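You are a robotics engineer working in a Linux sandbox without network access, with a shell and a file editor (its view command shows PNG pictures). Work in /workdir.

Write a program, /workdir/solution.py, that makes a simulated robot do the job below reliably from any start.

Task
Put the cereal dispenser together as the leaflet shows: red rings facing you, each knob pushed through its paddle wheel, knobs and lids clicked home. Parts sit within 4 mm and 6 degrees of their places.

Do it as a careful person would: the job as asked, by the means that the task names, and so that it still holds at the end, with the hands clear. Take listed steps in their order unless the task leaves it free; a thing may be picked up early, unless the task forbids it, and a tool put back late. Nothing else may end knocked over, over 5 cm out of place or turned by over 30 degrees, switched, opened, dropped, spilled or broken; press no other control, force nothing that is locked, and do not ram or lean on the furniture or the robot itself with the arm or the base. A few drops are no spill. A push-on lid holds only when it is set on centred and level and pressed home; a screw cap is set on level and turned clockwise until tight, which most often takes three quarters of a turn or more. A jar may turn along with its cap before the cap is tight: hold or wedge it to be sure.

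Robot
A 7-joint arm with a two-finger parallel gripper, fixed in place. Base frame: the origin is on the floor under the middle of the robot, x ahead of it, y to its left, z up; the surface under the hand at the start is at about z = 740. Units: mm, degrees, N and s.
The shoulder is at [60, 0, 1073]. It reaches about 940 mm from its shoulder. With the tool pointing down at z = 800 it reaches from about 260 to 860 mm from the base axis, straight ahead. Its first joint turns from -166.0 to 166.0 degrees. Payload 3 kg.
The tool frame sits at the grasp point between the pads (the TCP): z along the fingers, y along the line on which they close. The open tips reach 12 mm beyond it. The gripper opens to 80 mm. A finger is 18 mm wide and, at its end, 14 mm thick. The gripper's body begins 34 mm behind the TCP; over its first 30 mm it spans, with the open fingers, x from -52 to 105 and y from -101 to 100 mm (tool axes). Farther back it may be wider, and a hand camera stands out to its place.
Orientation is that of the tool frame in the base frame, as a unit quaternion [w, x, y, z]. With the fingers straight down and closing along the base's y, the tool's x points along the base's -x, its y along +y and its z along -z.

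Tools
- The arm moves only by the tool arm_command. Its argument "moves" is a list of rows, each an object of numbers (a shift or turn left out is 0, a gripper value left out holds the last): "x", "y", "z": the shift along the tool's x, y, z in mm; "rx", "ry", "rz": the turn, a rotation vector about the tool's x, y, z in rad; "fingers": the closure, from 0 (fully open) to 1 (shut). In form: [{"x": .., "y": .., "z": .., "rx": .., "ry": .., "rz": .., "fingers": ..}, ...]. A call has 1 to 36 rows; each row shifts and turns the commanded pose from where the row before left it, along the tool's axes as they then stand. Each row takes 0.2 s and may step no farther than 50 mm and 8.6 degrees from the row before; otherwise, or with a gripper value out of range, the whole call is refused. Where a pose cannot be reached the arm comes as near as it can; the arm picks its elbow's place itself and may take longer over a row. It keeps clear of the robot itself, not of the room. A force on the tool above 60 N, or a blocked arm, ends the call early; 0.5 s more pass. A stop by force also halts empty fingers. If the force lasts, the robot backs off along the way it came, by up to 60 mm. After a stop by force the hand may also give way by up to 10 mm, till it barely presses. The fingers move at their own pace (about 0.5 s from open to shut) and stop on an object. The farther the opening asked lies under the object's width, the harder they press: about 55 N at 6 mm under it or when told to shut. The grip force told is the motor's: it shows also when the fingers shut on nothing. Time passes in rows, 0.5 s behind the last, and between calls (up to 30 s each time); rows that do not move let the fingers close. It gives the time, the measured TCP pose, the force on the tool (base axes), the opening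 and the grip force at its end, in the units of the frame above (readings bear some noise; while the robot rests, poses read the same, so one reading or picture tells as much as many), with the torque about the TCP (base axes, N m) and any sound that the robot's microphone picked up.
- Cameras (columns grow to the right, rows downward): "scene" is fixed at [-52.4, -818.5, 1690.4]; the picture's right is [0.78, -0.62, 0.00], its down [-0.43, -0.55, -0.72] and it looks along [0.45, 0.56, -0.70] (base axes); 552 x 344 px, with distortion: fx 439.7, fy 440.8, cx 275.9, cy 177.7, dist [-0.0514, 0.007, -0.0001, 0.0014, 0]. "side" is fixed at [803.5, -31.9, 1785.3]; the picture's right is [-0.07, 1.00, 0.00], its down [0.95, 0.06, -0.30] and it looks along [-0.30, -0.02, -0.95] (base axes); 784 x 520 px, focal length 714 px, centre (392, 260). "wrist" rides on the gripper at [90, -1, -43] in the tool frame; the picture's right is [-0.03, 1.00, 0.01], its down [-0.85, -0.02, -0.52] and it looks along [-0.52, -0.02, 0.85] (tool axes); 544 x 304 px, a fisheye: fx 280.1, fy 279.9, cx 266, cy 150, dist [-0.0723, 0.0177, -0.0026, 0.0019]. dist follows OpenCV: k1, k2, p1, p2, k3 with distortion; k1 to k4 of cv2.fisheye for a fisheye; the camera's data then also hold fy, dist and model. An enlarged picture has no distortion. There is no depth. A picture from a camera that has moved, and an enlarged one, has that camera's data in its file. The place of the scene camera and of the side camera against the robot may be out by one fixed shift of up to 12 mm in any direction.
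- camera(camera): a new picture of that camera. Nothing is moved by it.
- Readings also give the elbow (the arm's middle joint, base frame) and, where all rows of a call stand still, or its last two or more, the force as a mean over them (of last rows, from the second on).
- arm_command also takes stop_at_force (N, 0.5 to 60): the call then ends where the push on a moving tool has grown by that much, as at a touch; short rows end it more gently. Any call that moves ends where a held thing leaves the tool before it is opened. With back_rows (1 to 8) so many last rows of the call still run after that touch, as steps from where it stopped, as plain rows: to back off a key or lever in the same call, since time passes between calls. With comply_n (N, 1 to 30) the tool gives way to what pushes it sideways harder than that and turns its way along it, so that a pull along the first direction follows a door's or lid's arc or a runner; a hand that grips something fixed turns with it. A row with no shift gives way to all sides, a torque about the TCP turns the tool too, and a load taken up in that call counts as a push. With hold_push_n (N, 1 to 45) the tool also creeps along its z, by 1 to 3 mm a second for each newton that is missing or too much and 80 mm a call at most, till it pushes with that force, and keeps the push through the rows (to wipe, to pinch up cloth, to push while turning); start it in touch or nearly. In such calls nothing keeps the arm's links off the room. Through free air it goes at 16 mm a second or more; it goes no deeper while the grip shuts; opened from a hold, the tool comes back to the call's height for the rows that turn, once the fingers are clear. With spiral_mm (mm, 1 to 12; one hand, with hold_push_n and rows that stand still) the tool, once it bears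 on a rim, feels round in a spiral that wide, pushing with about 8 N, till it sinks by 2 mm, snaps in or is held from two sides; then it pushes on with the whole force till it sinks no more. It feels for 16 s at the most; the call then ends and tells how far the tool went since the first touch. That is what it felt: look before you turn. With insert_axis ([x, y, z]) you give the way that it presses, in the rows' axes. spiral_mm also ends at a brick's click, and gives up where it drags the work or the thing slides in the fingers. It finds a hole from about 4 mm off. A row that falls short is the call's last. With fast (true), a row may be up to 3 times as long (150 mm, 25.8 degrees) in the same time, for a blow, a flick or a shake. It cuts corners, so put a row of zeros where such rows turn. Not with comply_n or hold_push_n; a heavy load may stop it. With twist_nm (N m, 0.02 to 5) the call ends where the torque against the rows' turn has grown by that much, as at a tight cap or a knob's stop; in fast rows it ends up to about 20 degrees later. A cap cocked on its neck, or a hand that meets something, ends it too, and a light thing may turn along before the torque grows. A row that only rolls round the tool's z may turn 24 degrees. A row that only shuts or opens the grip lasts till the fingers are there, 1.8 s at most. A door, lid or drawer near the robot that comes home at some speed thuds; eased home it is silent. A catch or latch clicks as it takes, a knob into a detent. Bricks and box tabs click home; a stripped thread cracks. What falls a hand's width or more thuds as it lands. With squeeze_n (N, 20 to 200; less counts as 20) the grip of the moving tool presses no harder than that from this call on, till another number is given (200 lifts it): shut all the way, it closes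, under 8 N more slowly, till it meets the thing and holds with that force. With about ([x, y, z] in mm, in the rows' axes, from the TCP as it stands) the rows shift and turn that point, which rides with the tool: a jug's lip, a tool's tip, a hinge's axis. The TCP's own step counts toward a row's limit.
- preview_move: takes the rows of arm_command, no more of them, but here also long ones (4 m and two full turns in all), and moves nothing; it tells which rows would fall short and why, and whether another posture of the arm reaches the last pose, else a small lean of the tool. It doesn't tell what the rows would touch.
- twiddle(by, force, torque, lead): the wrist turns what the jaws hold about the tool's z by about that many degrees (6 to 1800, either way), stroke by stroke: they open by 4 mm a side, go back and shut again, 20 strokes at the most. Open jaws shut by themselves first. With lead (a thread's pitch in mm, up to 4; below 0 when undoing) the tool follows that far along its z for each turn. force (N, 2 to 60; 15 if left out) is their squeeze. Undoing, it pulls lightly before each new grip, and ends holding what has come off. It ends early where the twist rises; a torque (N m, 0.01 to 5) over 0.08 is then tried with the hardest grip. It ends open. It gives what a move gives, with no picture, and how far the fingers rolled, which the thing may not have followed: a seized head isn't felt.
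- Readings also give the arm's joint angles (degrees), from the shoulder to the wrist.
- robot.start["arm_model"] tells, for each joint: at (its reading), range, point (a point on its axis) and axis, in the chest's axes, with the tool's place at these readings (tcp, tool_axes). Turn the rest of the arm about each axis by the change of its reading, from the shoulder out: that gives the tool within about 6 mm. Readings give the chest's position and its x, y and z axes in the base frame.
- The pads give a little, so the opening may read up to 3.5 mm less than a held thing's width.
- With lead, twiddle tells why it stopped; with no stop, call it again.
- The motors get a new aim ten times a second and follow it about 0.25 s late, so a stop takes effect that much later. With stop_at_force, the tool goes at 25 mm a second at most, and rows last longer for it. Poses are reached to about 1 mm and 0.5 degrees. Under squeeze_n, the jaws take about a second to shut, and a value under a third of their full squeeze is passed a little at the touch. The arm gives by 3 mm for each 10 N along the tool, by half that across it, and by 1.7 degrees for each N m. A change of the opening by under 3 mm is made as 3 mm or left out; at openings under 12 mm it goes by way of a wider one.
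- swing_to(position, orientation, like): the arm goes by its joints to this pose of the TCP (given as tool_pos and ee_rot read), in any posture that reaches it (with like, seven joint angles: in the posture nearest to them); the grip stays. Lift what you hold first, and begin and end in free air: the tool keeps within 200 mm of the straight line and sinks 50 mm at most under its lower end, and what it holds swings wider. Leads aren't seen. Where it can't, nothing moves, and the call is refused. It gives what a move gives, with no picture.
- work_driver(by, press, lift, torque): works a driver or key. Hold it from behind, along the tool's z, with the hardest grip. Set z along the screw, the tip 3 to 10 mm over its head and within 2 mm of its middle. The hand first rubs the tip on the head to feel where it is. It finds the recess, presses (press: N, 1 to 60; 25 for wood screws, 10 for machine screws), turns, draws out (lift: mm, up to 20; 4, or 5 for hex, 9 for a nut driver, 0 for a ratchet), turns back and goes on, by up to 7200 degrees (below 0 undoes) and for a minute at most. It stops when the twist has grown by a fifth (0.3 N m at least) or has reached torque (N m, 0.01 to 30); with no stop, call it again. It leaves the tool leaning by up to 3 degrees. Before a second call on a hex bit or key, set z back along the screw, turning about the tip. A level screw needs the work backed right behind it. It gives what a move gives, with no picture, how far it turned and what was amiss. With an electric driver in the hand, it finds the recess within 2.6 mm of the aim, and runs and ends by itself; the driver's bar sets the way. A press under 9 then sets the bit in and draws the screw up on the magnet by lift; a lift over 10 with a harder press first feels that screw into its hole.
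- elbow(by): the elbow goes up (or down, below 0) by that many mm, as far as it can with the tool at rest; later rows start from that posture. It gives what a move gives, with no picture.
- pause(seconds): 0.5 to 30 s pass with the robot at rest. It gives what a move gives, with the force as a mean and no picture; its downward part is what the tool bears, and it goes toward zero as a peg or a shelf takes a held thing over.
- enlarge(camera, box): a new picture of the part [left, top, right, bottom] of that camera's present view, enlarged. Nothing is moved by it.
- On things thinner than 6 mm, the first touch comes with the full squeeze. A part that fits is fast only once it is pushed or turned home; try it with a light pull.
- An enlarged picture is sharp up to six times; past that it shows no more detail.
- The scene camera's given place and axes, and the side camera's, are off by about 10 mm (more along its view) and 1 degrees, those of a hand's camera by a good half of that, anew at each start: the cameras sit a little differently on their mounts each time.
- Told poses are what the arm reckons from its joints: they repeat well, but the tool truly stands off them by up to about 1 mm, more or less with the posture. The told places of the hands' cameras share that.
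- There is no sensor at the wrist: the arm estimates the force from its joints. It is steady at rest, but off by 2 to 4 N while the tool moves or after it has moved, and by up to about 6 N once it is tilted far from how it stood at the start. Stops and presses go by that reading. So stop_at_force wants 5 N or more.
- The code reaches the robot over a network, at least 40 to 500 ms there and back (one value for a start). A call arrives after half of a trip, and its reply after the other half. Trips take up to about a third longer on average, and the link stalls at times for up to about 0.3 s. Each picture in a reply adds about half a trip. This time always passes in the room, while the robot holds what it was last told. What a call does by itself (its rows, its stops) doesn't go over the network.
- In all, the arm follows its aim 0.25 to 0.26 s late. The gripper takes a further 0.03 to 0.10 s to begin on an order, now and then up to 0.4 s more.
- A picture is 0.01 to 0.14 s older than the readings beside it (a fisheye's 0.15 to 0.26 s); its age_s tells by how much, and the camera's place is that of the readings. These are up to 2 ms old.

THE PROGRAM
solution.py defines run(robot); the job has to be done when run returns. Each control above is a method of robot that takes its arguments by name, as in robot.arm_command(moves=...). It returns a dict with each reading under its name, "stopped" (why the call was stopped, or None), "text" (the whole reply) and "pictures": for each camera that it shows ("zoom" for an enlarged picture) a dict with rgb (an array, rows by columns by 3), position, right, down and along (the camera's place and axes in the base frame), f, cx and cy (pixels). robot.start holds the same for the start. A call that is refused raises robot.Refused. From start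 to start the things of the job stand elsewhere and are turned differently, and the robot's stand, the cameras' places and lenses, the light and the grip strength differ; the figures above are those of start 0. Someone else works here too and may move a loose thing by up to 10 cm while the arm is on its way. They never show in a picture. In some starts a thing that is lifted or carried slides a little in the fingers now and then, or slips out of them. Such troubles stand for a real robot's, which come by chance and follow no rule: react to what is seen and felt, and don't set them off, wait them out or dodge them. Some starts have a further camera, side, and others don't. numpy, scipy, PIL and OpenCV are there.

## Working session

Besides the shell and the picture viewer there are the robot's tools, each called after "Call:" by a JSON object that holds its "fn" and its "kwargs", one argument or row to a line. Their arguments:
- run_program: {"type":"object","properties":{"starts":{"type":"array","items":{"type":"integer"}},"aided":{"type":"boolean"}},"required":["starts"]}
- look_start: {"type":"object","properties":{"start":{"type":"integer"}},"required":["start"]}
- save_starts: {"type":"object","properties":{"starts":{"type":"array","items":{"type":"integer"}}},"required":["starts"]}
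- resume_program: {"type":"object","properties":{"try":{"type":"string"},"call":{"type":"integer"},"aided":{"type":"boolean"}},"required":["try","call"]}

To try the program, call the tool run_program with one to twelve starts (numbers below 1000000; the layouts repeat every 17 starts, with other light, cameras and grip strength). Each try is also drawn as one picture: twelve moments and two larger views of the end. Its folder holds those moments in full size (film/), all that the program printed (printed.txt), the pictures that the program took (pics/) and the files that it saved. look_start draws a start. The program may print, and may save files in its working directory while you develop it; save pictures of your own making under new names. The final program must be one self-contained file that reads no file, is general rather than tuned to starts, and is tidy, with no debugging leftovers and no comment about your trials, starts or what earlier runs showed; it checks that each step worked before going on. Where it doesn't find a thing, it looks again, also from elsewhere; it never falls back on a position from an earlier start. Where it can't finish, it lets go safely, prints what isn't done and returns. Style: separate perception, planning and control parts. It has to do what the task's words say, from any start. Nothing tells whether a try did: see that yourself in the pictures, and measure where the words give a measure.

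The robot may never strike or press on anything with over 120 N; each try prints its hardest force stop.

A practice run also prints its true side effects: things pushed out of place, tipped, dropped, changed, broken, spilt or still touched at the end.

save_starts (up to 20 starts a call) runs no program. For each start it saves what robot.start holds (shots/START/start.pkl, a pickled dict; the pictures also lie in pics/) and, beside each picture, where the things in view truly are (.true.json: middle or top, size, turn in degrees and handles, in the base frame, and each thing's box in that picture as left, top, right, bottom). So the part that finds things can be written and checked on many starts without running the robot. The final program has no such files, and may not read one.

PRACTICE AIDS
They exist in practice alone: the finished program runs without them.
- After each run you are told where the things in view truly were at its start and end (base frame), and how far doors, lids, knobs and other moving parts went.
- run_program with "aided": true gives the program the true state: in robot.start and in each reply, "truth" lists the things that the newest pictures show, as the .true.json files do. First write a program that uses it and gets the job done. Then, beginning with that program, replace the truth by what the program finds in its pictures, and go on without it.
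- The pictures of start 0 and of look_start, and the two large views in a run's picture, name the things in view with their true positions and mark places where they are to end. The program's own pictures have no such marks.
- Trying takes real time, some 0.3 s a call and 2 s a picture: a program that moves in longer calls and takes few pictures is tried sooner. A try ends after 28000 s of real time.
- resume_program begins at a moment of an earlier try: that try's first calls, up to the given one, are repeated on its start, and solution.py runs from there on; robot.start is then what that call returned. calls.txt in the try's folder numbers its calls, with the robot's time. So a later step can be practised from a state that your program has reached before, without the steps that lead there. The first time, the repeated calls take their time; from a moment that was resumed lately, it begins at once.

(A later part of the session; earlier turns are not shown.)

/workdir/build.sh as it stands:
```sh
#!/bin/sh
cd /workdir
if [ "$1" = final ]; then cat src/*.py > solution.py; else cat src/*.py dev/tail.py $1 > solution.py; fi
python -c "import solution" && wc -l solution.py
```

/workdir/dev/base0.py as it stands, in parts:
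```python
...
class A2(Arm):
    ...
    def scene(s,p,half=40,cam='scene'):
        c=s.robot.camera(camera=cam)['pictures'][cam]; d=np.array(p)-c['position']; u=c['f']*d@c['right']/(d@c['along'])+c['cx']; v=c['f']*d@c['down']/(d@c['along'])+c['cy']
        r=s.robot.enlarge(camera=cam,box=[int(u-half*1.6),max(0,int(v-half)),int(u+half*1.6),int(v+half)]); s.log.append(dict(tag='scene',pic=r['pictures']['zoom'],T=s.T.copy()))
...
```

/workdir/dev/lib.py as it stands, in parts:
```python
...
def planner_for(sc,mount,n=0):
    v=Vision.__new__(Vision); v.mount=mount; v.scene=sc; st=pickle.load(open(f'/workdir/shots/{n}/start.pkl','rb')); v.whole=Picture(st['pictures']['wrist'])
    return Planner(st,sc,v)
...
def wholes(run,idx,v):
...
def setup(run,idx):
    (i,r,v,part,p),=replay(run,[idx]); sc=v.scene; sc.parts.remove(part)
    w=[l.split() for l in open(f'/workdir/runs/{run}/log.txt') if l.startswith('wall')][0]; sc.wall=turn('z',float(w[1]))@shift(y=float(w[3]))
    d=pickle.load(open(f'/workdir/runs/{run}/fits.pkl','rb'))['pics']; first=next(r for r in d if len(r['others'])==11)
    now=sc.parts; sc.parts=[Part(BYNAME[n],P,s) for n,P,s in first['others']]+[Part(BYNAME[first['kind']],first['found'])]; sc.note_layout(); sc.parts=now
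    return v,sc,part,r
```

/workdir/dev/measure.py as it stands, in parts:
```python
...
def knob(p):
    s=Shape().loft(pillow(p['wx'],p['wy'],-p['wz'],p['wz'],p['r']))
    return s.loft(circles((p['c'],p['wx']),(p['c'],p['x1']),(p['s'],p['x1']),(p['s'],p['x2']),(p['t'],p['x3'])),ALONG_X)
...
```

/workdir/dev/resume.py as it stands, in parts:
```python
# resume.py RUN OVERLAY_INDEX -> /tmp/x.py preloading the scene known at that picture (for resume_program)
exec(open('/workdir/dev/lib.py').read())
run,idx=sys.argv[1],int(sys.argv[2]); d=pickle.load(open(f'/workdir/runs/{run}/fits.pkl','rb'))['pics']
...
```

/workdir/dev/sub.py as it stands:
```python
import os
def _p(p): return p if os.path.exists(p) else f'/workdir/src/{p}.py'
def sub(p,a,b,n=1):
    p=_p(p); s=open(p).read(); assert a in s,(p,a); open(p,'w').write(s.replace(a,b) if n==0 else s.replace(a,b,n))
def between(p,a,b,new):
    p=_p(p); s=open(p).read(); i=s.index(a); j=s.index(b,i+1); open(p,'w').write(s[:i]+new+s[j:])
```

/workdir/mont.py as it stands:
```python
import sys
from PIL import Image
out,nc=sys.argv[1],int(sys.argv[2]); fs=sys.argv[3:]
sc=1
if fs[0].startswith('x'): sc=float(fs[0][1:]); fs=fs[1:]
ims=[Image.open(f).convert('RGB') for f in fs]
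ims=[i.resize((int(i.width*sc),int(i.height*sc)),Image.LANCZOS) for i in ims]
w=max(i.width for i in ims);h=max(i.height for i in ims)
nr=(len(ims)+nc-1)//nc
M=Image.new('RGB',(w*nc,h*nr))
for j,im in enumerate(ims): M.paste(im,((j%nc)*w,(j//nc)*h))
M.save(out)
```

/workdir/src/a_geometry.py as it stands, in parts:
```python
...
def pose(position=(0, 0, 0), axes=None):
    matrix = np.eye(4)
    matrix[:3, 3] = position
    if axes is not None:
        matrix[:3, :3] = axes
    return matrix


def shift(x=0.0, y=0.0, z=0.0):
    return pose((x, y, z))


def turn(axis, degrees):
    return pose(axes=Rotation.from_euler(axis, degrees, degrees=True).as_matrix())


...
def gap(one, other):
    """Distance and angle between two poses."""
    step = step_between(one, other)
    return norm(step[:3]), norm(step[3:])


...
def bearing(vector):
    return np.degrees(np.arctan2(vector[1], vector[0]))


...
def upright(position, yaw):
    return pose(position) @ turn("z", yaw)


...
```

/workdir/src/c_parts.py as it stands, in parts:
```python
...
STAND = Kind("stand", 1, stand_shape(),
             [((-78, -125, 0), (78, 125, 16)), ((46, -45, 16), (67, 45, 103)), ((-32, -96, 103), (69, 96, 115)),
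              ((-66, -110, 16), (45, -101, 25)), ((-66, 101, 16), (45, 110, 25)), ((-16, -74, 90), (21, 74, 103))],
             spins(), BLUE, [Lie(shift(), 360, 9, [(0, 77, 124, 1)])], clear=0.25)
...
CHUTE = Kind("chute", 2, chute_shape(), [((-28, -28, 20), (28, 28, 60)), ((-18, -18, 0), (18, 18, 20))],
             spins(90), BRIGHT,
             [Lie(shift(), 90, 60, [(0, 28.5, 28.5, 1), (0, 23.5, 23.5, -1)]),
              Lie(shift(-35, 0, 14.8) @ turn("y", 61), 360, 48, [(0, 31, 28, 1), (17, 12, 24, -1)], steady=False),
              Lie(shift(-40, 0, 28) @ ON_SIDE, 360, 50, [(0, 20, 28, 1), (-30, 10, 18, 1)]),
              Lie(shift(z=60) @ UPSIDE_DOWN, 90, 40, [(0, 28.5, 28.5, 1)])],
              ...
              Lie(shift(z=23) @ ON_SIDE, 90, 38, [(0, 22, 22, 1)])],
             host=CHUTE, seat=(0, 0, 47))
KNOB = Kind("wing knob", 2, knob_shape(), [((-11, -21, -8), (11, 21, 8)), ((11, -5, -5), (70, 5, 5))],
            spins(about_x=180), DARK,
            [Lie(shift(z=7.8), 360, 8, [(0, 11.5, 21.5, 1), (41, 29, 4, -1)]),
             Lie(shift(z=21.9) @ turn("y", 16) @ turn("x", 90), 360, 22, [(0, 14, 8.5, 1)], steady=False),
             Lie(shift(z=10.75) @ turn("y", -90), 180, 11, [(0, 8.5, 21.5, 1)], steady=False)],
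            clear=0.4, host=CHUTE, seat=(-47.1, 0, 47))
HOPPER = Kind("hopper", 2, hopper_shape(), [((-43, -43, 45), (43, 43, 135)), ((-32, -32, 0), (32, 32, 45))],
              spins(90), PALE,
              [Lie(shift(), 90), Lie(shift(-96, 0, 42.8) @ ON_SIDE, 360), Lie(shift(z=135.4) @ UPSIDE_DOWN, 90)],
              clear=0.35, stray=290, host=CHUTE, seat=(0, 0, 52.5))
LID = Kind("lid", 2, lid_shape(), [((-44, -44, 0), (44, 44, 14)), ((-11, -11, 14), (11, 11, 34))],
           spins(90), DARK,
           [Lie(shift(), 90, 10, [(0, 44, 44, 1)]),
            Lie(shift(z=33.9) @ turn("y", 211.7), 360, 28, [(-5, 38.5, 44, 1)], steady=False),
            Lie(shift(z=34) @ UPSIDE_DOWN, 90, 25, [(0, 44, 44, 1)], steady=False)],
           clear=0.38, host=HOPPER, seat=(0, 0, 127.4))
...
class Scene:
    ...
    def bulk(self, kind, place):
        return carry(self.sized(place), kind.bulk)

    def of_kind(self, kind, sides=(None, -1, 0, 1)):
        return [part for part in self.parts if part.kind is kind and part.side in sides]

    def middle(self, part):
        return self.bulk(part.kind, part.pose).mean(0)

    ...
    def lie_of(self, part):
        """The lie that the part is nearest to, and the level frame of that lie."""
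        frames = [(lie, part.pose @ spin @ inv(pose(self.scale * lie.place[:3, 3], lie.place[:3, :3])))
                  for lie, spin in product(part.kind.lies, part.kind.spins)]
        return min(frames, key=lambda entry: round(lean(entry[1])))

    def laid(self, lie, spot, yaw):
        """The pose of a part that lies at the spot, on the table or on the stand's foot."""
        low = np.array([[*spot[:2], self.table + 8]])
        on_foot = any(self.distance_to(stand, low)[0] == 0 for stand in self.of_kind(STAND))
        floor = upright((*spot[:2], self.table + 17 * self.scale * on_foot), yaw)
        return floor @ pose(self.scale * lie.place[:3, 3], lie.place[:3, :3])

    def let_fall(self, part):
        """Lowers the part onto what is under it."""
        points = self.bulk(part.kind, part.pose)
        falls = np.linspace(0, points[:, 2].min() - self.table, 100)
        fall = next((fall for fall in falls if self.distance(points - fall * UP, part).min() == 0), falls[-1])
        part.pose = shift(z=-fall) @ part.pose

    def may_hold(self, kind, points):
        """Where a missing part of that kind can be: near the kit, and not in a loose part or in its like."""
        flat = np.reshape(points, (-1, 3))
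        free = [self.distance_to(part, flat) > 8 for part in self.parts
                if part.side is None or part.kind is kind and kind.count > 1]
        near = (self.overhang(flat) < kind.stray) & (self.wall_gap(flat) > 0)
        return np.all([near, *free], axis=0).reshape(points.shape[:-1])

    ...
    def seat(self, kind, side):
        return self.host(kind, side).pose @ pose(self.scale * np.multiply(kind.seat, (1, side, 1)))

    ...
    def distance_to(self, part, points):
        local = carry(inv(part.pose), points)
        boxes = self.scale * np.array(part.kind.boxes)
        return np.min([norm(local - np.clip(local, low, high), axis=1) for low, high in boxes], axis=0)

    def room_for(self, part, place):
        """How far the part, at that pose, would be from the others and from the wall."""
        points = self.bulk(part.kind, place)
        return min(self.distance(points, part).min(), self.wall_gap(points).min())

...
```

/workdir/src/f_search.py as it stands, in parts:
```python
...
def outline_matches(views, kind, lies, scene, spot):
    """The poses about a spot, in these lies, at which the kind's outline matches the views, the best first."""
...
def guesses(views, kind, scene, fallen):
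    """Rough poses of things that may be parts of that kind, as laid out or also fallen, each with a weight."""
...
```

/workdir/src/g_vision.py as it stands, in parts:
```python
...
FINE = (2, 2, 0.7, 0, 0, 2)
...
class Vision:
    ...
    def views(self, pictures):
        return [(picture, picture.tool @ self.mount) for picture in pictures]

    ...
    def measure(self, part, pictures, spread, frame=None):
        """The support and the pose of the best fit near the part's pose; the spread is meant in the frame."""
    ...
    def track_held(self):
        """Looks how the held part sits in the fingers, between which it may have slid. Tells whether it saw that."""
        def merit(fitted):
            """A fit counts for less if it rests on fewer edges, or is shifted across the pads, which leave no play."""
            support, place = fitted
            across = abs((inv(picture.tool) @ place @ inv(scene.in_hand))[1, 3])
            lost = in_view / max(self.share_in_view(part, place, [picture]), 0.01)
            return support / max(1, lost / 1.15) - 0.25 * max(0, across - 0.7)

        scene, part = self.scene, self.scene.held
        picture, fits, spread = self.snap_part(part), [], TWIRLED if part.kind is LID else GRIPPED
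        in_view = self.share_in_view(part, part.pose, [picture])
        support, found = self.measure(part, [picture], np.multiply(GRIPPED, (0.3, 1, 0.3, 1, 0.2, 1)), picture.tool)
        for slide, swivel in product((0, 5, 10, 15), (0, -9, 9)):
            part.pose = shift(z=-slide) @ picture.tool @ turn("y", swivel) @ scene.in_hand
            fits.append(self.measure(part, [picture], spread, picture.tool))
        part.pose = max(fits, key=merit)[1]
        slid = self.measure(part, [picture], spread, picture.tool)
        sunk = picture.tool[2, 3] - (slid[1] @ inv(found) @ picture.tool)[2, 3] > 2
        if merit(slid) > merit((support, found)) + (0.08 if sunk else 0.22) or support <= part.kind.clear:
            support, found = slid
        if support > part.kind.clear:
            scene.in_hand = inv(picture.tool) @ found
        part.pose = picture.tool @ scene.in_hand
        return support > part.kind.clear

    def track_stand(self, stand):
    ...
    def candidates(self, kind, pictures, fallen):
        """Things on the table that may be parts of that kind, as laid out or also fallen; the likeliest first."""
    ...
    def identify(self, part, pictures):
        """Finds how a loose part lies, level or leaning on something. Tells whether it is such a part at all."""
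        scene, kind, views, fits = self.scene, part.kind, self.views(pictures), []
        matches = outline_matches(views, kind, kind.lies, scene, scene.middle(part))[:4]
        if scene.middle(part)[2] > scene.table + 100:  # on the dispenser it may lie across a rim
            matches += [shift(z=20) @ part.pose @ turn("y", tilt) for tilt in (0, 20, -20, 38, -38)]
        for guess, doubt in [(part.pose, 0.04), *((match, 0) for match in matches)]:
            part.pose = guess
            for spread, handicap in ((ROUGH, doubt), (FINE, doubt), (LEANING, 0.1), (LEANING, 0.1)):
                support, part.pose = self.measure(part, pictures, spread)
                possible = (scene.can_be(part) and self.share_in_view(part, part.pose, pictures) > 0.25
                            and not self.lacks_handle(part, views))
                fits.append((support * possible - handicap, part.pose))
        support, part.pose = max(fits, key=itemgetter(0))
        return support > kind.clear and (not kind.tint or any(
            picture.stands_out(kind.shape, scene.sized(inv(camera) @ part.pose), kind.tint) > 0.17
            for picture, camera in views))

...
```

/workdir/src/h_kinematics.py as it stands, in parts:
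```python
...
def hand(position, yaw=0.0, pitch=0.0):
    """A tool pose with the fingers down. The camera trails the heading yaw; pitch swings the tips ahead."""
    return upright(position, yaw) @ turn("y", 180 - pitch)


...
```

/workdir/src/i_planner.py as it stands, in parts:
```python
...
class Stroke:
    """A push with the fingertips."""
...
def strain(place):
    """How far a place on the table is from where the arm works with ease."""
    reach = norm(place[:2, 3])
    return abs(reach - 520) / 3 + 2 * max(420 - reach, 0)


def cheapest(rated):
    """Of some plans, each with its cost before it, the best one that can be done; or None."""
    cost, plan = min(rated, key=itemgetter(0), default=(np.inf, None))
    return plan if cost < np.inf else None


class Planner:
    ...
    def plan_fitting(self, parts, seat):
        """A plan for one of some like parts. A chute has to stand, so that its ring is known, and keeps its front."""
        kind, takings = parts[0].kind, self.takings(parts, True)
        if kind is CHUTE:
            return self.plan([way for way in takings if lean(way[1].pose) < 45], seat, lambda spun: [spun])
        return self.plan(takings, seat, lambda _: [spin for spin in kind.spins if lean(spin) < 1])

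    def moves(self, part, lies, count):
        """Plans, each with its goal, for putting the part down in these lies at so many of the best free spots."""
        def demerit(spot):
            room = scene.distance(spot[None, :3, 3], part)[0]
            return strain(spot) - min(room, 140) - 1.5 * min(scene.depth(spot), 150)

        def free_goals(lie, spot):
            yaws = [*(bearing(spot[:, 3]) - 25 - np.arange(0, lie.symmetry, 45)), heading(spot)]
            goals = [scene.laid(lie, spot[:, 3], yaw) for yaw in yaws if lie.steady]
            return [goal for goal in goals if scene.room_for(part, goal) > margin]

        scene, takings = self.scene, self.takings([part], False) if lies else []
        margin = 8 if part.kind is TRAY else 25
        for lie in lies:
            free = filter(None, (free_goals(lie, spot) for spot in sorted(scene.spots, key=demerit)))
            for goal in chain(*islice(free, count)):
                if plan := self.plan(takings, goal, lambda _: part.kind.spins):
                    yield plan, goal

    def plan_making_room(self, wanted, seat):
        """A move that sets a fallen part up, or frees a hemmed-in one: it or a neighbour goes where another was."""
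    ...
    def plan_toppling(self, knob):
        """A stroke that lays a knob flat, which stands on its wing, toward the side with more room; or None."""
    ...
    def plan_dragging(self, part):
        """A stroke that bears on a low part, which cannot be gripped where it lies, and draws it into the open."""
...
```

View /tmp/m.png

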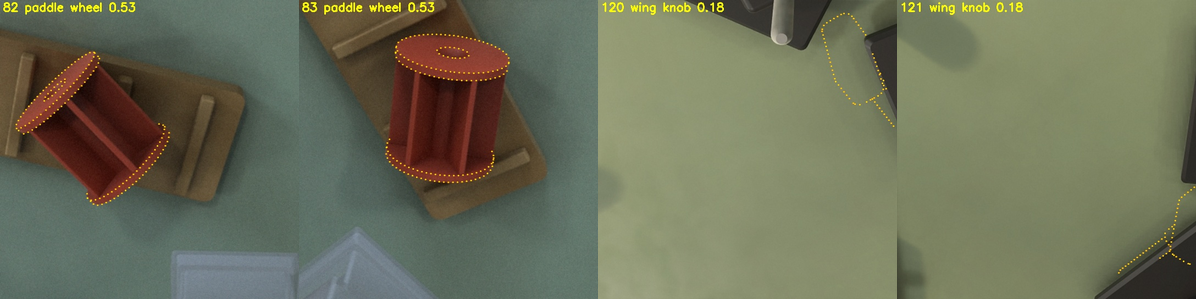

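```bash
cd /workdir && cat > /tmp/e.py <<'EOF'
exec(open('/workdir/dev/sub.py').read())
sub('c_parts','''             host=CHUTE, seat=(0, 0, 47))''','''             clear=0.38, host=CHUTE, seat=(0, 0, 47))''')
between('c_parts','    def laid','    def let_fall','''    def laid(self, lie, spot, yaw):
        """The pose of a part that lies at the spot: on the table, on the stand's foot or, if a knob, on a lid."""
        low, steps = np.array([[*spot[:2], self.table + 8]]), {STAND: 17, LID: 14 * (lie in KNOB.lies)}
        under = [steps[part.kind] for part in self.parts if part.kind in steps and self.distance_to(part, low)[0] == 0]
        floor = upright((*spot[:2], self.table + self.scale * max(under, default=0)), yaw)
        return floor @ pose(self.scale * lie.place[:3, 3], lie.place[:3, :3])

''')
sub('c_parts','''        free = [self.distance_to(part, flat) > 8 for part''','''        free = [self.distance_to(part, flat) > (2 if kind is KNOB and part.kind is LID else 8) for part''')
sub('f_search','''    for lie in lies:
        for score, place in plan_matches''','''    for lid in scene.of_kind(LID, [None]) if fallen and kind is KNOB else ():  # on a lid, a knob shows no plan
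        yield 0.5, outline_matches(views, kind, lies, scene, scene.middle(lid))[0]
    for lie in lies:
        for score, place in plan_matches''')
sub('g_vision','''        if merit(slid) > merit((support, found)) + (0.08 if sunk else 0.22) or support <= part.kind.clear:
            support, found = slid
        if support > part.kind.clear:
            scene.in_hand = inv(picture.tool) @ found
        part.pose = picture.tool @ scene.in_hand
        return support > part.kind.clear
''','''        doubt = min(0.22, 0.05 + gap(found, slid[1])[1] / 100) if sunk else 0.22
        seen = support > 0.8 * part.kind.clear
        if merit(slid) > merit((support, found)) + doubt or not seen:
            seen, found = slid[0] > part.kind.clear, slid[1]
        if seen:
            scene.in_hand = inv(picture.tool) @ found
        part.pose = picture.tool @ scene.in_hand
        return seen
''')
sub('g_vision','''        return support > kind.clear and (not kind.tint or any(
''','''        alike = {HOPPER: scene.of_kind(CHUTE, [-1, 1]), KNOB: scene.of_kind(LID)}.get(kind, [])
        blends_in = any(scene.distance_to(other, scene.bulk(kind, part.pose)).min() < 3 for other in alike)
        return support > kind.clear and (blends_in or not kind.tint or any(
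''')
EOF
python3 /tmp/e.py; grep -n 'camera' runs/068_start227/calls.txt | awk -F: '$1>532' | head -10 | tr '\n' ' '; ls runs/068_start227/pics | grep wrist.png | sed 's/_wrist.png//' | sort -n | tail -44 | tr '\n' ' '
```

```text
539:539 964.3 s camera 576:576 1031.3 s camera 579:579 1036.4 s camera 582:582 1040.6 s camera 585:585 1044.3 s camera 588:588 1047.9 s camera 591:591 1051.5 s camera 594:594 1055.8 s camera 628:628 1136.8 s camera 631:631 1142.1 s camera 559 562 565 592 631 634 637 640 643 646 649 685 688 691 694 697 700 703 738 741 744 747 750 753 757 795 827 830 833 836 839 842 877 880 883 886 889 892 927 930 933 936 939 942 
```

```bash
cd /workdir && cat > /tmp/t.py <<'EOF'
exec(open('/workdir/dev/lib.py').read())
run='068_start227'; v,sc,_,_=setup(run,123)
for w in ([827,830,833,836,839,842],[877,880,883,886,889,892],[927,930,933,936,939,942],[631,634,637,640,643,646,649],[685,688,691,694,697,700,703]):
    W=wholes(run,w,v)
    print([(sc.middle(c).round().tolist(),KNOB.lies.index(sc.lie_of(c)[0]),round(float(v.measure(c,W,FINE)[0]),2)) for c in v.candidates(KNOB,W,True)[:4]])
print([(round(float(s),2),P[:2,3].round().tolist()) for s,P in guesses(v.views(W),KNOB,sc,True)][:6])
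EOF
python3 /tmp/t.py;  P=runs/068_start227/pics; python3 mont.py /tmp/m.png 3 x0.9 $P/{631,646,649}_wrist.png
```

```text
[([605.0, -205.0, 774.0], 2, 0.3), ([919.0, 141.0, 752.0], 1, 0.26), ([497.0, -370.0, 761.0], 2, 0.16), ([839.0, -205.0, 761.0], 2, 0.25)]
[([606.0, -206.0, 774.0], 2, 0.38), ([903.0, -219.0, 752.0], 1, 0.28), ([883.0, -101.0, 761.0], 2, 0.27), ([177.0, 171.0, 752.0], 1, 0.28)]
[([499.0, -375.0, 761.0], 2, 0.18), ([558.0, -180.0, 752.0], 1, 0.14), ([865.0, -152.0, 743.0], 0, 0.23), ([675.0, -263.0, 765.0], 1, 0.14)]
[([605.0, -206.0, 774.0], 2, 0.32), ([678.0, -267.0, 752.0], 1, 0.23), ([499.0, -374.0, 761.0], 2, 0.18), ([847.0, -193.0, 743.0], 0, 0.27)]
[([192.0, 141.0, 752.0], 1, 0.36), ([213.0, 139.0, 752.0], 1, 0.34), ([880.0, -215.0, 752.0], 1, 0.33), ([605.0, -206.0, 774.0], 2, 0.36)]
[(0.5, [602.0, -209.0]), (0.5, [664.0, -208.0]), (0.49, [889.0, -102.0]), (0.49, [832.0, -133.0]), (0.47, [831.0, -196.0]), (0.47, [893.0, -209.0])]
```

View /tmp/m.png

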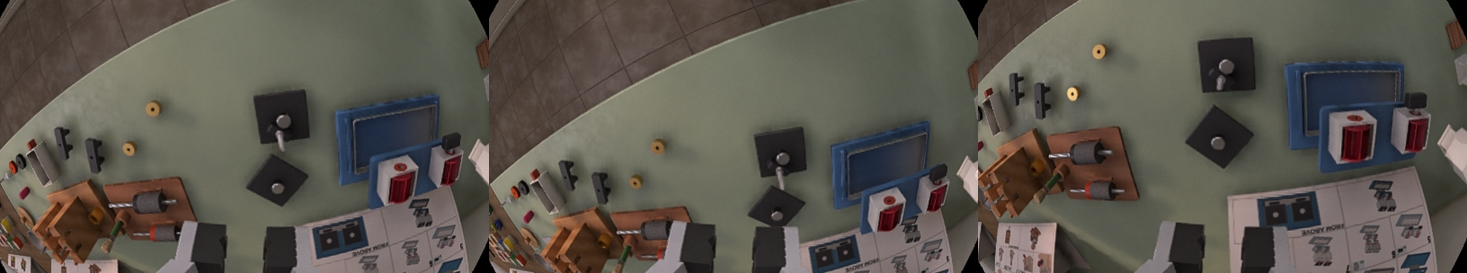

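```bash
cd /workdir && python3 dev/resume.py 068_start227 123 && ./build.sh /tmp/x.py
```

```text
2113 solution.py
```

Call:
{"fn": "resume_program", "kwargs": {
  "try": "068_start227",
  "call": 538
}}

```text
start 227: the program ran to its end; ended at 1369 s after 222 calls; force stops 0; side effects: none; picture: runs/069_start227/film.png
truly, at the start (base frame, mm): dispenser stand middle [701.0, -6.0, 788.0], turned -99.0 degrees; crumb tray middle [521.0, 13.0, 743.0], turned -72.0 degrees; chute middle [498.0, 170.0, 763.0], turned -74.0 degrees; paddle wheel middle [600.0, 409.0, 763.0], turned 102.0 degrees; clear hopper middle [866.0, 278.0, 798.0], turned -139.0 degrees; chute middle [484.0, 317.0, 763.0], turned -91.0 degrees; paddle wheel middle [609.0, 334.0, 763.0], turned 99.0 degrees; clear hopper middle [698.0, 351.0, 798.0], turned 102.0 degrees; wing knob middle [466.0, -126.0, 742.0], turned -79.0 degrees; square lid middle [702.0, -242.0, 750.0], turned 125.0 degrees; wing knob middle [459.0, -241.0, 742.0], turned -67.0 degrees; square lid middle [592.0, -194.0, 750.0], turned 167.0 degrees
truly, at the end (base frame, mm): dispenser stand middle [707.0, -6.0, 788.0], turned -101.0 degrees; crumb tray middle [697.0, -3.0, 758.0], turned -101.0 degrees; chute middle [719.0, 45.0, 852.0], turned -100.0 degrees; paddle wheel middle [720.0, 45.0, 867.0], turned 80.0 degrees; clear hopper middle [720.0, 44.0, 936.0], turned 170.0 degrees; chute middle [700.0, -58.0, 852.0], turned -100.0 degrees; paddle wheel middle [701.0, -58.0, 867.0], turned 80.0 degrees; clear hopper middle [699.0, -59.0, 936.0], turned 80.0 degrees; wing knob middle [702.0, 48.0, 868.0], turned -100.0 degrees; square lid middle [699.0, -59.0, 1008.0], turned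 169.0 degrees; wing knob middle [683.0, -55.0, 868.0], turned -100.0 degrees; square lid middle [720.0, 44.0, 1008.0], turned 171.0 degrees
The dispenser is put together.
```

```bash
cd /workdir; grep 'knob sup\|poke arm_c stop\|^==' runs/069_start227/log.txt | sed 's/\[[^]]*\] at//' | cut -c1-100 | head -12; python3 dev/resume.py 068_start231 98 && ./build.sh /tmp/x.py
```

```text
    o10 wing knob sup 0.17  [ 495.3 -375.6  756.4] 32.2
    o12 wing knob sup 0.73  [ 612.7 -272.   746.4] 87.7
== wing knob -1
    o13 wing knob sup 0.79  [ 612.6 -271.9  745.6] 87.7
    o14 wing knob sup 0.81  [ 612.8 -271.7  745.5] 87.7
== hopper -1
== hopper 1
== lid 1
== lid -1
2113 solution.py
```

Call:
{"fn": "resume_program", "kwargs": {
  "try": "068_start231",
  "call": 434
}}

```text
start 231: the program ran to its end; ended at 980 s after 163 calls; force stops 0; side effects: none; picture: runs/070_start231/film.png
truly, at the start (base frame, mm): dispenser stand middle [672.0, 229.0, 803.0], turned -121.0 degrees; crumb tray middle [440.0, 262.0, 753.0], turned -64.0 degrees; chute middle [497.0, 478.0, 774.0], turned -92.0 degrees; paddle wheel middle [566.0, 562.0, 774.0], turned 135.0 degrees; clear hopper middle [436.0, 633.0, 813.0], turned -60.0 degrees; chute middle [364.0, 477.0, 774.0], turned -76.0 degrees; paddle wheel middle [625.0, 504.0, 774.0], turned -44.0 degrees; clear hopper middle [737.0, 494.0, 813.0], turned 84.0 degrees; wing knob middle [479.0, 69.0, 752.0], turned -94.0 degrees; square lid middle [746.0, -14.0, 761.0], turned -18.0 degrees; wing knob middle [582.0, -26.0, 752.0], turned -100.0 degrees; square lid middle [509.0, -117.0, 761.0], turned 160.0 degrees
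truly, at the end (base frame, mm): dispenser stand middle [672.0, 229.0, 803.0], turned -121.0 degrees; crumb tray middle [663.0, 235.0, 769.0], turned -121.0 degrees; chute middle [704.0, 277.0, 872.0], turned -120.0 degrees; paddle wheel middle [645.0, 178.0, 890.0], turned 59.0 degrees; clear hopper middle [645.0, 178.0, 966.0], turned -121.0 degrees; chute middle [646.0, 178.0, 872.0], turned -121.0 degrees; paddle wheel middle [705.0, 277.0, 890.0], turned -120.0 degrees; clear hopper middle [705.0, 276.0, 966.0], turned -30.0 degrees; wing knob middle [688.0, 286.0, 890.0], turned -120.0 degrees; square lid middle [645.0, 178.0, 1045.0], turned -121.0 degrees; wing knob middle [629.0, 188.0, 890.0], turned -121.0 degrees; square lid middle [705.0, 276.0, 1045.0], turned -120.0 degrees
Setback: the lid slipped out of the fingers.
The dispenser is put together.
```

```bash
cd /workdir; grep 'hopper sup\|id hopper\|^==' runs/070_start231/log.txt | sed 's/\[[^]]*\] at//' | cut -c1-100 | head -9; cp -r src old/src_070; cat > /tmp/t.py <<'EOF'
exec(open('/workdir/dev/lib.py').read())
run='068_start227'; v,sc,_,_=setup(run,123)
W=wholes(run,[877,880,883,886,889,892],v); k=v.candidates(KNOB,W,True)[0]; print(sc.middle(k),sc.may_hold(KNOB,sc.middle(k))); sc.parts.append(k); pl=planner_for(sc,v.mount)
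s=pl.plan_toppling(k); print(s and (s.tools[0][:3,3],s.tools[1][:3,3],s.outcome[:3,3]))
for dx,dy,yaw,tilt in ((20,-20,-40,8),(25,0,90,0),(50,0,180,-12),(25,-25,45,0)):
    lid=sc.of_kind(LID)[0]; k.pose=upright(lid.pose[:3,3]+(dx,dy,20.5 if dx<45 else 8),yaw)@turn('y',tilt)
    f=pl.plan_fitting([k],sc.seat(KNOB,-1)); m=None if f else pl.plan_making_room(k,sc.seat(KNOB,-1)); d=None if f or m else pl.plan_dragging(k)
    sc.parts.remove(k); print(sc.may_hold(KNOB,sc.middle(k)),bool(f),m and m[0][0].kind.name,bool(d)); sc.parts.append(k)
EOF
python3 /tmp/t.py
```

```text
    o1 hopper sup 0.70  [647.3 178.4 891.7] -30.9
    o7 hopper sup 0.49  [709.1 273.8 901. ] -30.6
   id hopper True lie 0 lean 10 floor 157
== hopper 1
    o8 hopper sup 0.64  [709.6 274.2 901. ] -30.7
    o9 hopper sup 0.59  [709.  274.4 900.8] -30.7
    o15 hopper sup 0.66  [703.7 277.1 896.4] -30.3
== lid 1
    o18 hopper sup 0.54  [705.9 275.9 896.7] -30.3
[ 605.71 -205.68  774.23] True
(array([ 633.98, -215.71,  819.66]), array([ 588.75, -199.66,  819.66]), array([ 576.31, -195.24,  743.85]))
True True None False
True False wing knob False
False False lid False
True False wing knob False
```

```bash
cd /workdir && cat > /tmp/e.py <<'EOF'
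exec(open('/workdir/dev/sub.py').read())
between('i_planner','''        scene, rated = self.scene, []
        for side, yaw in product((1, -1), range(0, 360, 90)):''','    def plan_dragging','''        scene, rated, heights = self.scene, [], self.scene.bulk(KNOB, knob.pose)[:, 2]
        for side, yaw in product((1, -1), range(0, 360, 90)):
            floor = upright((*knob.pose[:2, 3], heights.min()), bearing(side * knob.pose[:3, 2]))
            tools = [floor @ hand((x, 0, np.ptp(heights) - 5), yaw) for x in (-30, 18)]
            outcome = floor @ shift(8, 0, 8) @ turn("y", 90) @ inv(floor) @ knob.pose
            room = min(scene.room_for(knob, shift(z=6) @ outcome), 60)
            cost = max(self.cost(tool, 0, knob) for tool in tools) - room / 4 + 8 * (room == 0)
            rated.append((cost + strain(outcome) / 8, Stroke(tools, 0, outcome)))
        return cheapest(rated)

''')
EOF
python3 /tmp/e.py; python3 /tmp/t.py | head -2; ./build.sh
```

```text
[ 605.71 -205.68  774.23] True
(array([ 577.44, -195.64,  819.66]), array([ 622.67, -211.7 ,  819.66]), array([ 622.97, -211.8 ,  756.73]))
2105 solution.py
```

Call:
{"fn": "run_program", "kwargs": {
  "starts": [233,234,235,236,237,238,239,240,241,242]
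}}

```text
start 233: the program ran to its end; ended at 728 s after 483 calls; force stops 0; side effects: none; picture: runs/071_start233/film.png
truly, at the start (base frame, mm): dispenser stand middle [665.0, 16.0, 806.0], turned -83.0 degrees; crumb tray middle [488.0, 37.0, 759.0], turned -77.0 degrees; chute middle [409.0, 233.0, 779.0], turned -78.0 degrees; paddle wheel middle [515.0, 360.0, 779.0], turned -87.0 degrees; clear hopper middle [780.0, 223.0, 815.0], turned 30.0 degrees; chute middle [387.0, 397.0, 779.0], turned -97.0 degrees; paddle wheel middle [515.0, 282.0, 779.0], turned 90.0 degrees; clear hopper middle [694.0, 367.0, 815.0], turned 156.0 degrees; wing knob middle [446.0, -145.0, 758.0], turned -89.0 degrees; square lid middle [614.0, -189.0, 766.0], turned 47.0 degrees; wing knob middle [428.0, -233.0, 758.0], turned -102.0 degrees; square lid middle [422.0, -346.0, 766.0], turned 171.0 degrees; wheel rest middle [515.0, 321.0, 756.0], turned -90.0 degrees
truly, at the end (base frame, mm): dispenser stand middle [665.0, 16.0, 806.0], turned -83.0 degrees; crumb tray middle [654.0, 15.0, 774.0], turned -83.0 degrees; chute middle [674.0, -38.0, 871.0], turned -83.0 degrees; paddle wheel middle [674.0, -38.0, 887.0], turned 97.0 degrees; clear hopper middle [674.0, -38.0, 959.0], turned 7.0 degrees; chute middle [661.0, 70.0, 871.0], turned -83.0 degrees; paddle wheel middle [661.0, 70.0, 887.0], turned -83.0 degrees; clear hopper middle [661.0, 69.0, 959.0], turned 97.0 degrees; wing knob middle [643.0, 68.0, 888.0], turned -83.0 degrees; square lid middle [661.0, 69.0, 1034.0], turned 96.0 degrees; wing knob middle [657.0, -40.0, 888.0], turned -83.0 degrees; square lid middle [674.0, -38.0, 1034.0], turned -83.0 degrees
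The dispenser is put together.

start 234: the program ran to its end; ended at 1039 s after 626 calls; force stops 0; side effects: none; picture: runs/071_start234/film.png
truly, at the start (base frame, mm): dispenser stand middle [594.0, 79.0, 796.0], turned -95.0 degrees; crumb tray middle [415.0, 160.0, 746.0], turned -106.0 degrees; chute middle [381.0, 323.0, 768.0], turned -76.0 degrees; paddle wheel middle [546.0, 411.0, 768.0], turned 59.0 degrees; clear hopper middle [695.0, 354.0, 806.0], turned -107.0 degrees; chute middle [429.0, 454.0, 768.0], turned -70.0 degrees; paddle wheel middle [505.0, 342.0, 768.0], turned 59.0 degrees; clear hopper middle [695.0, 492.0, 806.0], turned -22.0 degrees; wing knob middle [428.0, -49.0, 745.0], turned -55.0 degrees; square lid middle [616.0, -175.0, 755.0], turned -155.0 degrees; wing knob middle [405.0, -146.0, 745.0], turned -82.0 degrees; square lid middle [420.0, -243.0, 755.0], turned 22.0 degrees; thumb nut middle [415.0, -361.0, 746.0], turned -95.0 degrees; long roller middle [499.0, -426.0, 764.0], turned 93.0 degrees; leaflet middle [834.0, -177.0, 866.0], turned -94.0 degrees
truly, at the end (base frame, mm): dispenser stand middle [598.0, 80.0, 796.0], turned -97.0 degrees; crumb tray middle [588.0, 82.0, 763.0], turned 83.0 degrees; chute middle [594.0, 24.0, 864.0], turned -97.0 degrees; paddle wheel middle [608.0, 137.0, 881.0], turned 85.0 degrees; clear hopper middle [594.0, 25.0, 956.0], turned -97.0 degrees; chute middle [607.0, 137.0, 864.0], turned -95.0 degrees; paddle wheel middle [595.0, 24.0, 881.0], turned 83.0 degrees; clear hopper middle [607.0, 137.0, 956.0], turned -95.0 degrees; wing knob middle [576.0, 26.0, 881.0], turned -97.0 degrees; square lid middle [594.0, 25.0, 1033.0], turned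 -97.0 degrees; wing knob middle [589.0, 138.0, 881.0], turned -95.0 degrees; square lid middle [607.0, 137.0, 1033.0], turned 85.0 degrees
Setback: the crumb tray is not where it was.
The dispenser is put together.

start 235: the program ran to its end; ended at 1097 s after 690 calls; force stops 0; side effects: none; picture: runs/071_start235/film.png
truly, at the start (base frame, mm): dispenser stand middle [779.0, 70.0, 792.0], turned 107.0 degrees; crumb tray middle [591.0, 107.0, 746.0], turned -70.0 degrees; chute middle [468.0, 296.0, 766.0], turned -93.0 degrees; paddle wheel middle [576.0, 376.0, 766.0], turned 84.0 degrees; clear hopper middle [765.0, 296.0, 802.0], turned -28.0 degrees; chute middle [446.0, 381.0, 766.0], turned -128.0 degrees; paddle wheel middle [568.0, 300.0, 766.0], turned -97.0 degrees; clear hopper middle [749.0, 452.0, 802.0], turned 29.0 degrees; wing knob middle [569.0, -49.0, 745.0], turned -90.0 degrees; square lid middle [825.0, -150.0, 754.0], turned -71.0 degrees; wing knob middle [588.0, -152.0, 745.0], turned -78.0 degrees; square lid middle [699.0, -138.0, 754.0], turned -68.0 degrees; thumb nut middle [580.0, -373.0, 746.0], turned -39.0 degrees; thumb nut middle [644.0, -372.0, 746.0], turned -95.0 degrees; axle keeper middle [602.0, -447.0, 753.0], turned -58.0 degrees
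truly, at the end (base frame, mm): dispenser stand middle [776.0, 70.0, 792.0], turned -74.0 degrees; crumb tray middle [766.0, 66.0, 761.0], turned -74.0 degrees; chute middle [794.0, 19.0, 857.0], turned -74.0 degrees; paddle wheel middle [794.0, 19.0, 873.0], turned -74.0 degrees; clear hopper middle [794.0, 19.0, 943.0], turned -73.0 degrees; chute middle [763.0, 122.0, 857.0], turned -72.0 degrees; paddle wheel middle [763.0, 123.0, 873.0], turned 108.0 degrees; clear hopper middle [762.0, 122.0, 943.0], turned -72.0 degrees; wing knob middle [746.0, 117.0, 873.0], turned -72.0 degrees; square lid middle [794.0, 19.0, 1016.0], turned -73.0 degrees; wing knob middle [777.0, 14.0, 873.0], turned -74.0 degrees; square lid middle [762.0, 122.0, 1016.0], turned 18.0 degrees
Setback: the stand slipped out of the fingers.
Setback: the crumb tray slipped out of the fingers.
The dispenser is put together.

start 236: the program ran to its end; ended at 1797 s after 1005 calls; force stops 0; side effects: none; picture: runs/071_start236/film.png
truly, at the start (base frame, mm): dispenser stand middle [521.0, 123.0, 803.0], turned 99.0 degrees; crumb tray middle [364.0, 135.0, 758.0], turned -85.0 degrees; chute middle [352.0, 370.0, 778.0], turned -66.0 degrees; paddle wheel middle [452.0, 414.0, 778.0], turned -101.0 degrees; clear hopper middle [559.0, 398.0, 812.0], turned -69.0 degrees; chute middle [343.0, 496.0, 778.0], turned -54.0 degrees; paddle wheel middle [437.0, 341.0, 778.0], turned 75.0 degrees; clear hopper middle [501.0, 535.0, 812.0], turned 89.0 degrees; wing knob middle [340.0, -6.0, 757.0], turned -71.0 degrees; square lid middle [545.0, -145.0, 765.0], turned -49.0 degrees; wing knob middle [393.0, -105.0, 757.0], turned -108.0 degrees; square lid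 middle [387.0, -227.0, 765.0], turned -131.0 degrees
truly, at the end (base frame, mm): dispenser stand middle [522.0, 123.0, 803.0], turned -81.0 degrees; crumb tray middle [512.0, 122.0, 773.0], turned -81.0 degrees; chute middle [533.0, 72.0, 866.0], turned -81.0 degrees; paddle wheel middle [518.0, 175.0, 882.0], turned -81.0 degrees; clear hopper middle [516.0, 176.0, 950.0], turned -171.0 degrees; chute middle [517.0, 175.0, 866.0], turned -81.0 degrees; paddle wheel middle [534.0, 72.0, 882.0], turned -81.0 degrees; clear hopper middle [532.0, 72.0, 950.0], turned 9.0 degrees; wing knob middle [516.0, 69.0, 882.0], turned 99.0 degrees; square lid middle [516.0, 176.0, 1022.0], turned 9.0 degrees; wing knob middle [500.0, 173.0, 882.0], turned -81.0 degrees; square lid middle [532.0, 72.0, 1022.0], turned -81.0 degrees
Setback: the wing knob slipped out of the fingers.
Setback: the wing knob cannot be reached.
Setback: the wing knob is not where it was put.
The dispenser is put together.

start 237: the program ran to its end; ended at 821 s after 481 calls; force stops 0; side effects: none; picture: runs/071_start237/film.png
truly, at the start (base frame, mm): dispenser stand middle [562.0, -120.0, 802.0], turned -98.0 degrees; crumb tray middle [391.0, -66.0, 750.0], turned -91.0 degrees; chute middle [360.0, 114.0, 773.0], turned -103.0 degrees; paddle wheel middle [520.0, 216.0, 773.0], turned -125.0 degrees; clear hopper middle [655.0, 152.0, 813.0], turned -97.0 degrees; chute middle [381.0, 244.0, 773.0], turned -91.0 degrees; paddle wheel middle [469.0, 146.0, 773.0], turned -125.0 degrees; clear hopper middle [704.0, 284.0, 813.0], turned -23.0 degrees; wing knob middle [368.0, -232.0, 749.0], turned -102.0 degrees; square lid middle [563.0, -384.0,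 758.0], turned 169.0 degrees; wing knob middle [406.0, -310.0, 749.0], turned -90.0 degrees; square lid middle [359.0, -407.0, 758.0], turned -94.0 degrees; wheel rest middle [495.0, 181.0, 747.0], turned -126.0 degrees; leaflet middle [766.0, -328.0, 874.0], turned -100.0 degrees
truly, at the end (base frame, mm): dispenser stand middle [562.0, -120.0, 802.0], turned -98.0 degrees; crumb tray middle [551.0, -119.0, 767.0], turned -98.0 degrees; chute middle [574.0, -62.0, 875.0], turned -98.0 degrees; paddle wheel middle [575.0, -62.0, 893.0], turned -98.0 degrees; clear hopper middle [558.0, -181.0, 973.0], turned -98.0 degrees; chute middle [557.0, -181.0, 875.0], turned -98.0 degrees; paddle wheel middle [558.0, -181.0, 893.0], turned 82.0 degrees; clear hopper middle [574.0, -63.0, 973.0], turned -98.0 degrees; wing knob middle [554.0, -59.0, 894.0], turned -98.0 degrees; square lid middle [558.0, -181.0, 1056.0], turned 172.0 degrees; wing knob middle [537.0, -178.0, 894.0], turned -98.0 degrees; square lid middle [574.0, -63.0, 1056.0], turned -8.0 degrees
The dispenser is put together.

start 238: the program ran to its end; ended at 907 s after 571 calls; force stops 0; side effects: none; picture: runs/071_start238/film.png
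truly, at the start (base frame, mm): dispenser stand middle [599.0, -103.0, 798.0], turned -96.0 degrees; crumb tray middle [417.0, -48.0, 749.0], turned 80.0 degrees; chute middle [417.0, 179.0, 770.0], turned -95.0 degrees; paddle wheel middle [549.0, 245.0, 770.0], turned 87.0 degrees; clear hopper middle [658.0, 156.0, 808.0], turned -23.0 degrees; chute middle [461.0, 256.0, 770.0], turned -74.0 degrees; paddle wheel middle [544.0, 165.0, 770.0], turned 87.0 degrees; clear hopper middle [669.0, 302.0, 808.0], turned 43.0 degrees; wing knob middle [389.0, -242.0, 748.0], turned -118.0 degrees; square lid middle [595.0, -340.0, 757.0], turned -96.0 degrees; wing knob middle [317.0, -316.0, 748.0], turned -92.0 degrees; square lid middle [425.0, -344.0, 757.0], turned -105.0 degrees; wheel rest middle [547.0, 205.0, 746.0], turned -93.0 degrees
truly, at the end (base frame, mm): dispenser stand middle [599.0, -103.0, 798.0], turned -96.0 degrees; crumb tray middle [589.0, -102.0, 765.0], turned 84.0 degrees; chute middle [608.0, -47.0, 865.0], turned -96.0 degrees; paddle wheel middle [609.0, -47.0, 882.0], turned 84.0 degrees; clear hopper middle [595.0, -158.0, 956.0], turned -6.0 degrees; chute middle [596.0, -159.0, 865.0], turned -96.0 degrees; paddle wheel middle [596.0, -159.0, 882.0], turned 84.0 degrees; clear hopper middle [609.0, -48.0, 956.0], turned -95.0 degrees; wing knob middle [590.0, -45.0, 882.0], turned -96.0 degrees; square lid middle [595.0, -158.0, 1033.0], turned -6.0 degrees; wing knob middle [577.0, -157.0, 882.0], turned -96.0 degrees; square lid middle [609.0, -48.0, 1033.0], turned -5.0 degrees
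Setback: the paddle wheel slipped out of the fingers.
The dispenser is put together.

start 239: the program ran to its end; ended at 747 s after 491 calls; force stops 0; side effects: none; picture: runs/071_start239/film.png
truly, at the start (base frame, mm): dispenser stand middle [699.0, 112.0, 799.0], turned -76.0 degrees; crumb tray middle [506.0, 79.0, 753.0], turned -94.0 degrees; chute middle [515.0, 244.0, 773.0], turned -113.0 degrees; paddle wheel middle [549.0, 393.0, 773.0], turned 86.0 degrees; clear hopper middle [896.0, 205.0, 808.0], turned -143.0 degrees; chute middle [463.0, 412.0, 773.0], turned -105.0 degrees; paddle wheel middle [545.0, 318.0, 773.0], turned 86.0 degrees; clear hopper middle [682.0, 434.0, 808.0], turned 83.0 degrees; wing knob middle [448.0, -68.0, 752.0], turned -92.0 degrees; square lid middle [689.0, -116.0, 761.0], turned 150.0 degrees; wing knob middle [512.0, -130.0, 752.0], turned -99.0 degrees; square lid middle [577.0, -239.0, 761.0], turned -171.0 degrees
truly, at the end (base frame, mm): dispenser stand middle [703.0, 113.0, 799.0], turned -76.0 degrees; crumb tray middle [694.0, 109.0, 768.0], turned -76.0 degrees; chute middle [718.0, 63.0, 862.0], turned -76.0 degrees; paddle wheel middle [694.0, 164.0, 877.0], turned 105.0 degrees; clear hopper middle [692.0, 163.0, 947.0], turned -165.0 degrees; chute middle [693.0, 164.0, 862.0], turned -75.0 degrees; paddle wheel middle [719.0, 63.0, 877.0], turned -76.0 degrees; clear hopper middle [717.0, 63.0, 947.0], turned 104.0 degrees; wing knob middle [677.0, 160.0, 878.0], turned -75.0 degrees; square lid middle [692.0, 163.0, 1018.0], turned -165.0 degrees; wing knob middle [701.0, 59.0, 878.0], turned -76.0 degrees; square lid middle [717.0, 63.0, 1018.0], turned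 -76.0 degrees
The dispenser is put together.

start 240: the program ran to its end; ended at 993 s after 640 calls; force stops 0; side effects: none; picture: runs/071_start240/film.png
truly, at the start (base frame, mm): dispenser stand middle [522.0, 242.0, 798.0], turned -83.0 degrees; crumb tray middle [356.0, 185.0, 746.0], turned -75.0 degrees; chute middle [314.0, 401.0, 768.0], turned -46.0 degrees; paddle wheel middle [410.0, 512.0, 768.0], turned 103.0 degrees; clear hopper middle [528.0, 498.0, 808.0], turned -2.0 degrees; chute middle [272.0, 537.0, 768.0], turned -119.0 degrees; paddle wheel middle [430.0, 429.0, 768.0], turned 103.0 degrees; clear hopper middle [555.0, 626.0, 808.0], turned 8.0 degrees; wing knob middle [412.0, 38.0, 744.0], turned -35.0 degrees; square lid middle [569.0, 31.0, 754.0], turned -91.0 degrees; wing knob middle [409.0, -62.0, 744.0], turned -85.0 degrees; square lid middle [524.0, -146.0, 754.0], turned -113.0 degrees; wheel rest middle [420.0, 471.0, 743.0], turned -77.0 degrees
truly, at the end (base frame, mm): dispenser stand middle [527.0, 244.0, 798.0], turned -84.0 degrees; crumb tray middle [516.0, 242.0, 763.0], turned -84.0 degrees; chute middle [537.0, 184.0, 870.0], turned -84.0 degrees; paddle wheel middle [538.0, 184.0, 888.0], turned 96.0 degrees; clear hopper middle [536.0, 184.0, 967.0], turned -84.0 degrees; chute middle [523.0, 303.0, 870.0], turned -83.0 degrees; paddle wheel middle [524.0, 304.0, 888.0], turned 97.0 degrees; clear hopper middle [524.0, 303.0, 967.0], turned -83.0 degrees; wing knob middle [517.0, 182.0, 888.0], turned -84.0 degrees; square lid middle [536.0, 184.0, 1049.0], turned -84.0 degrees; wing knob middle [504.0, 301.0, 888.0], turned -83.0 degrees; square lid middle [524.0, 303.0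, 1049.0], turned -83.0 degrees
Setback: the paddle wheel slipped out of the fingers.
The dispenser is put together.

start 241: the program ran to its end; ended at 1658 s after 905 calls; force stops 0; side effects: none; picture: runs/071_start241/film.png
truly, at the start (base frame, mm): dispenser stand middle [745.0, -11.0, 800.0], turned 76.0 degrees; crumb tray middle [574.0, 90.0, 751.0], turned -83.0 degrees; chute middle [508.0, 280.0, 773.0], turned -85.0 degrees; paddle wheel middle [680.0, 363.0, 773.0], turned 103.0 degrees; clear hopper middle [884.0, 381.0, 810.0], turned 92.0 degrees; chute middle [587.0, 455.0, 773.0], turned -113.0 degrees; paddle wheel middle [698.0, 284.0, 773.0], turned 103.0 degrees; clear hopper middle [754.0, 470.0, 810.0], turned 110.0 degrees; wing knob middle [540.0, -87.0, 750.0], turned -105.0 degrees; square lid middle [718.0, -282.0, 759.0], turned 37.0 degrees; wing knob middle [554.0, -172.0, 750.0], turned -109.0 degrees; square lid middle [448.0, -233.0, 759.0], turned 172.0 degrees; thumb nut middle [404.0, -336.0, 752.0], turned -90.0 degrees
truly, at the end (base frame, mm): dispenser stand middle [750.0, -12.0, 800.0], turned -103.0 degrees; crumb tray middle [740.0, -8.0, 768.0], turned -103.0 degrees; chute middle [740.0, -67.0, 869.0], turned -104.0 degrees; paddle wheel middle [766.0, 43.0, 885.0], turned 77.0 degrees; clear hopper middle [932.0, 409.0, 810.0], turned 90.0 degrees; chute middle [765.0, 43.0, 869.0], turned -103.0 degrees; paddle wheel middle [741.0, -67.0, 885.0], turned 76.0 degrees; clear hopper middle [741.0, -67.0, 960.0], turned -14.0 degrees; wing knob middle [747.0, 47.0, 886.0], turned -103.0 degrees; square lid middle [718.0, -282.0, 759.0], turned 37.0 degrees; wing knob middle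 [722.0, -63.0, 886.0], turned -104.0 degrees; square lid middle [448.0, -233.0, 759.0], turned 172.0 degrees
Setback: the paddle wheel slipped out of the fingers.
Setback: the hopper is not where it was.
Setback: the hopper cannot be reached.
Setback: the hopper cannot be reached.
Setback: the hopper cannot be reached.
Setback: the hopper cannot be reached.
Setback: the hopper cannot be reached.
Setback: the hopper cannot be reached.
Not done: hopper (left), lid (left), lid (right).

start 242: the program ran to its end; ended at 799 s after 488 calls; force stops 0; side effects: none; picture: runs/071_start242/film.png
truly, at the start (base frame, mm): dispenser stand middle [694.0, 72.0, 804.0], turned -75.0 degrees; crumb tray middle [513.0, 31.0, 757.0], turned -62.0 degrees; chute middle [426.0, 266.0, 778.0], turned -79.0 degrees; paddle wheel middle [567.0, 344.0, 778.0], turned 82.0 degrees; clear hopper middle [834.0, 345.0, 814.0], turned 40.0 degrees; chute middle [560.0, 453.0, 778.0], turned -36.0 degrees; paddle wheel middle [561.0, 267.0, 778.0], turned 82.0 degrees; clear hopper middle [697.0, 453.0, 814.0], turned -154.0 degrees; wing knob middle [489.0, -129.0, 756.0], turned -72.0 degrees; square lid middle [759.0, -235.0, 765.0], turned -62.0 degrees; wing knob middle [545.0, -262.0, 756.0], turned -95.0 degrees; square lid middle [602.0, -171.0, 765.0], turned -105.0 degrees; wheel rest middle [567.0, 306.0, 755.0], turned -98.0 degrees
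truly, at the end (base frame, mm): dispenser stand middle [694.0, 72.0, 804.0], turned -76.0 degrees; crumb tray middle [684.0, 70.0, 773.0], turned -76.0 degrees; chute middle [711.0, 20.0, 871.0], turned -75.0 degrees; paddle wheel middle [712.0, 20.0, 887.0], turned -75.0 degrees; clear hopper middle [683.0, 125.0, 959.0], turned 14.0 degrees; chute middle [683.0, 126.0, 871.0], turned -76.0 degrees; paddle wheel middle [684.0, 126.0, 887.0], turned -76.0 degrees; clear hopper middle [711.0, 19.0, 959.0], turned -165.0 degrees; wing knob middle [666.0, 121.0, 887.0], turned -76.0 degrees; square lid middle [711.0, 19.0, 1034.0], turned 14.0 degrees; wing knob middle [693.0, 15.0, 887.0], turned -75.0 degrees; square lid middle [683.0, 125.0, 1034.0], turned -76.0 degrees
The dispenser is put together.
```

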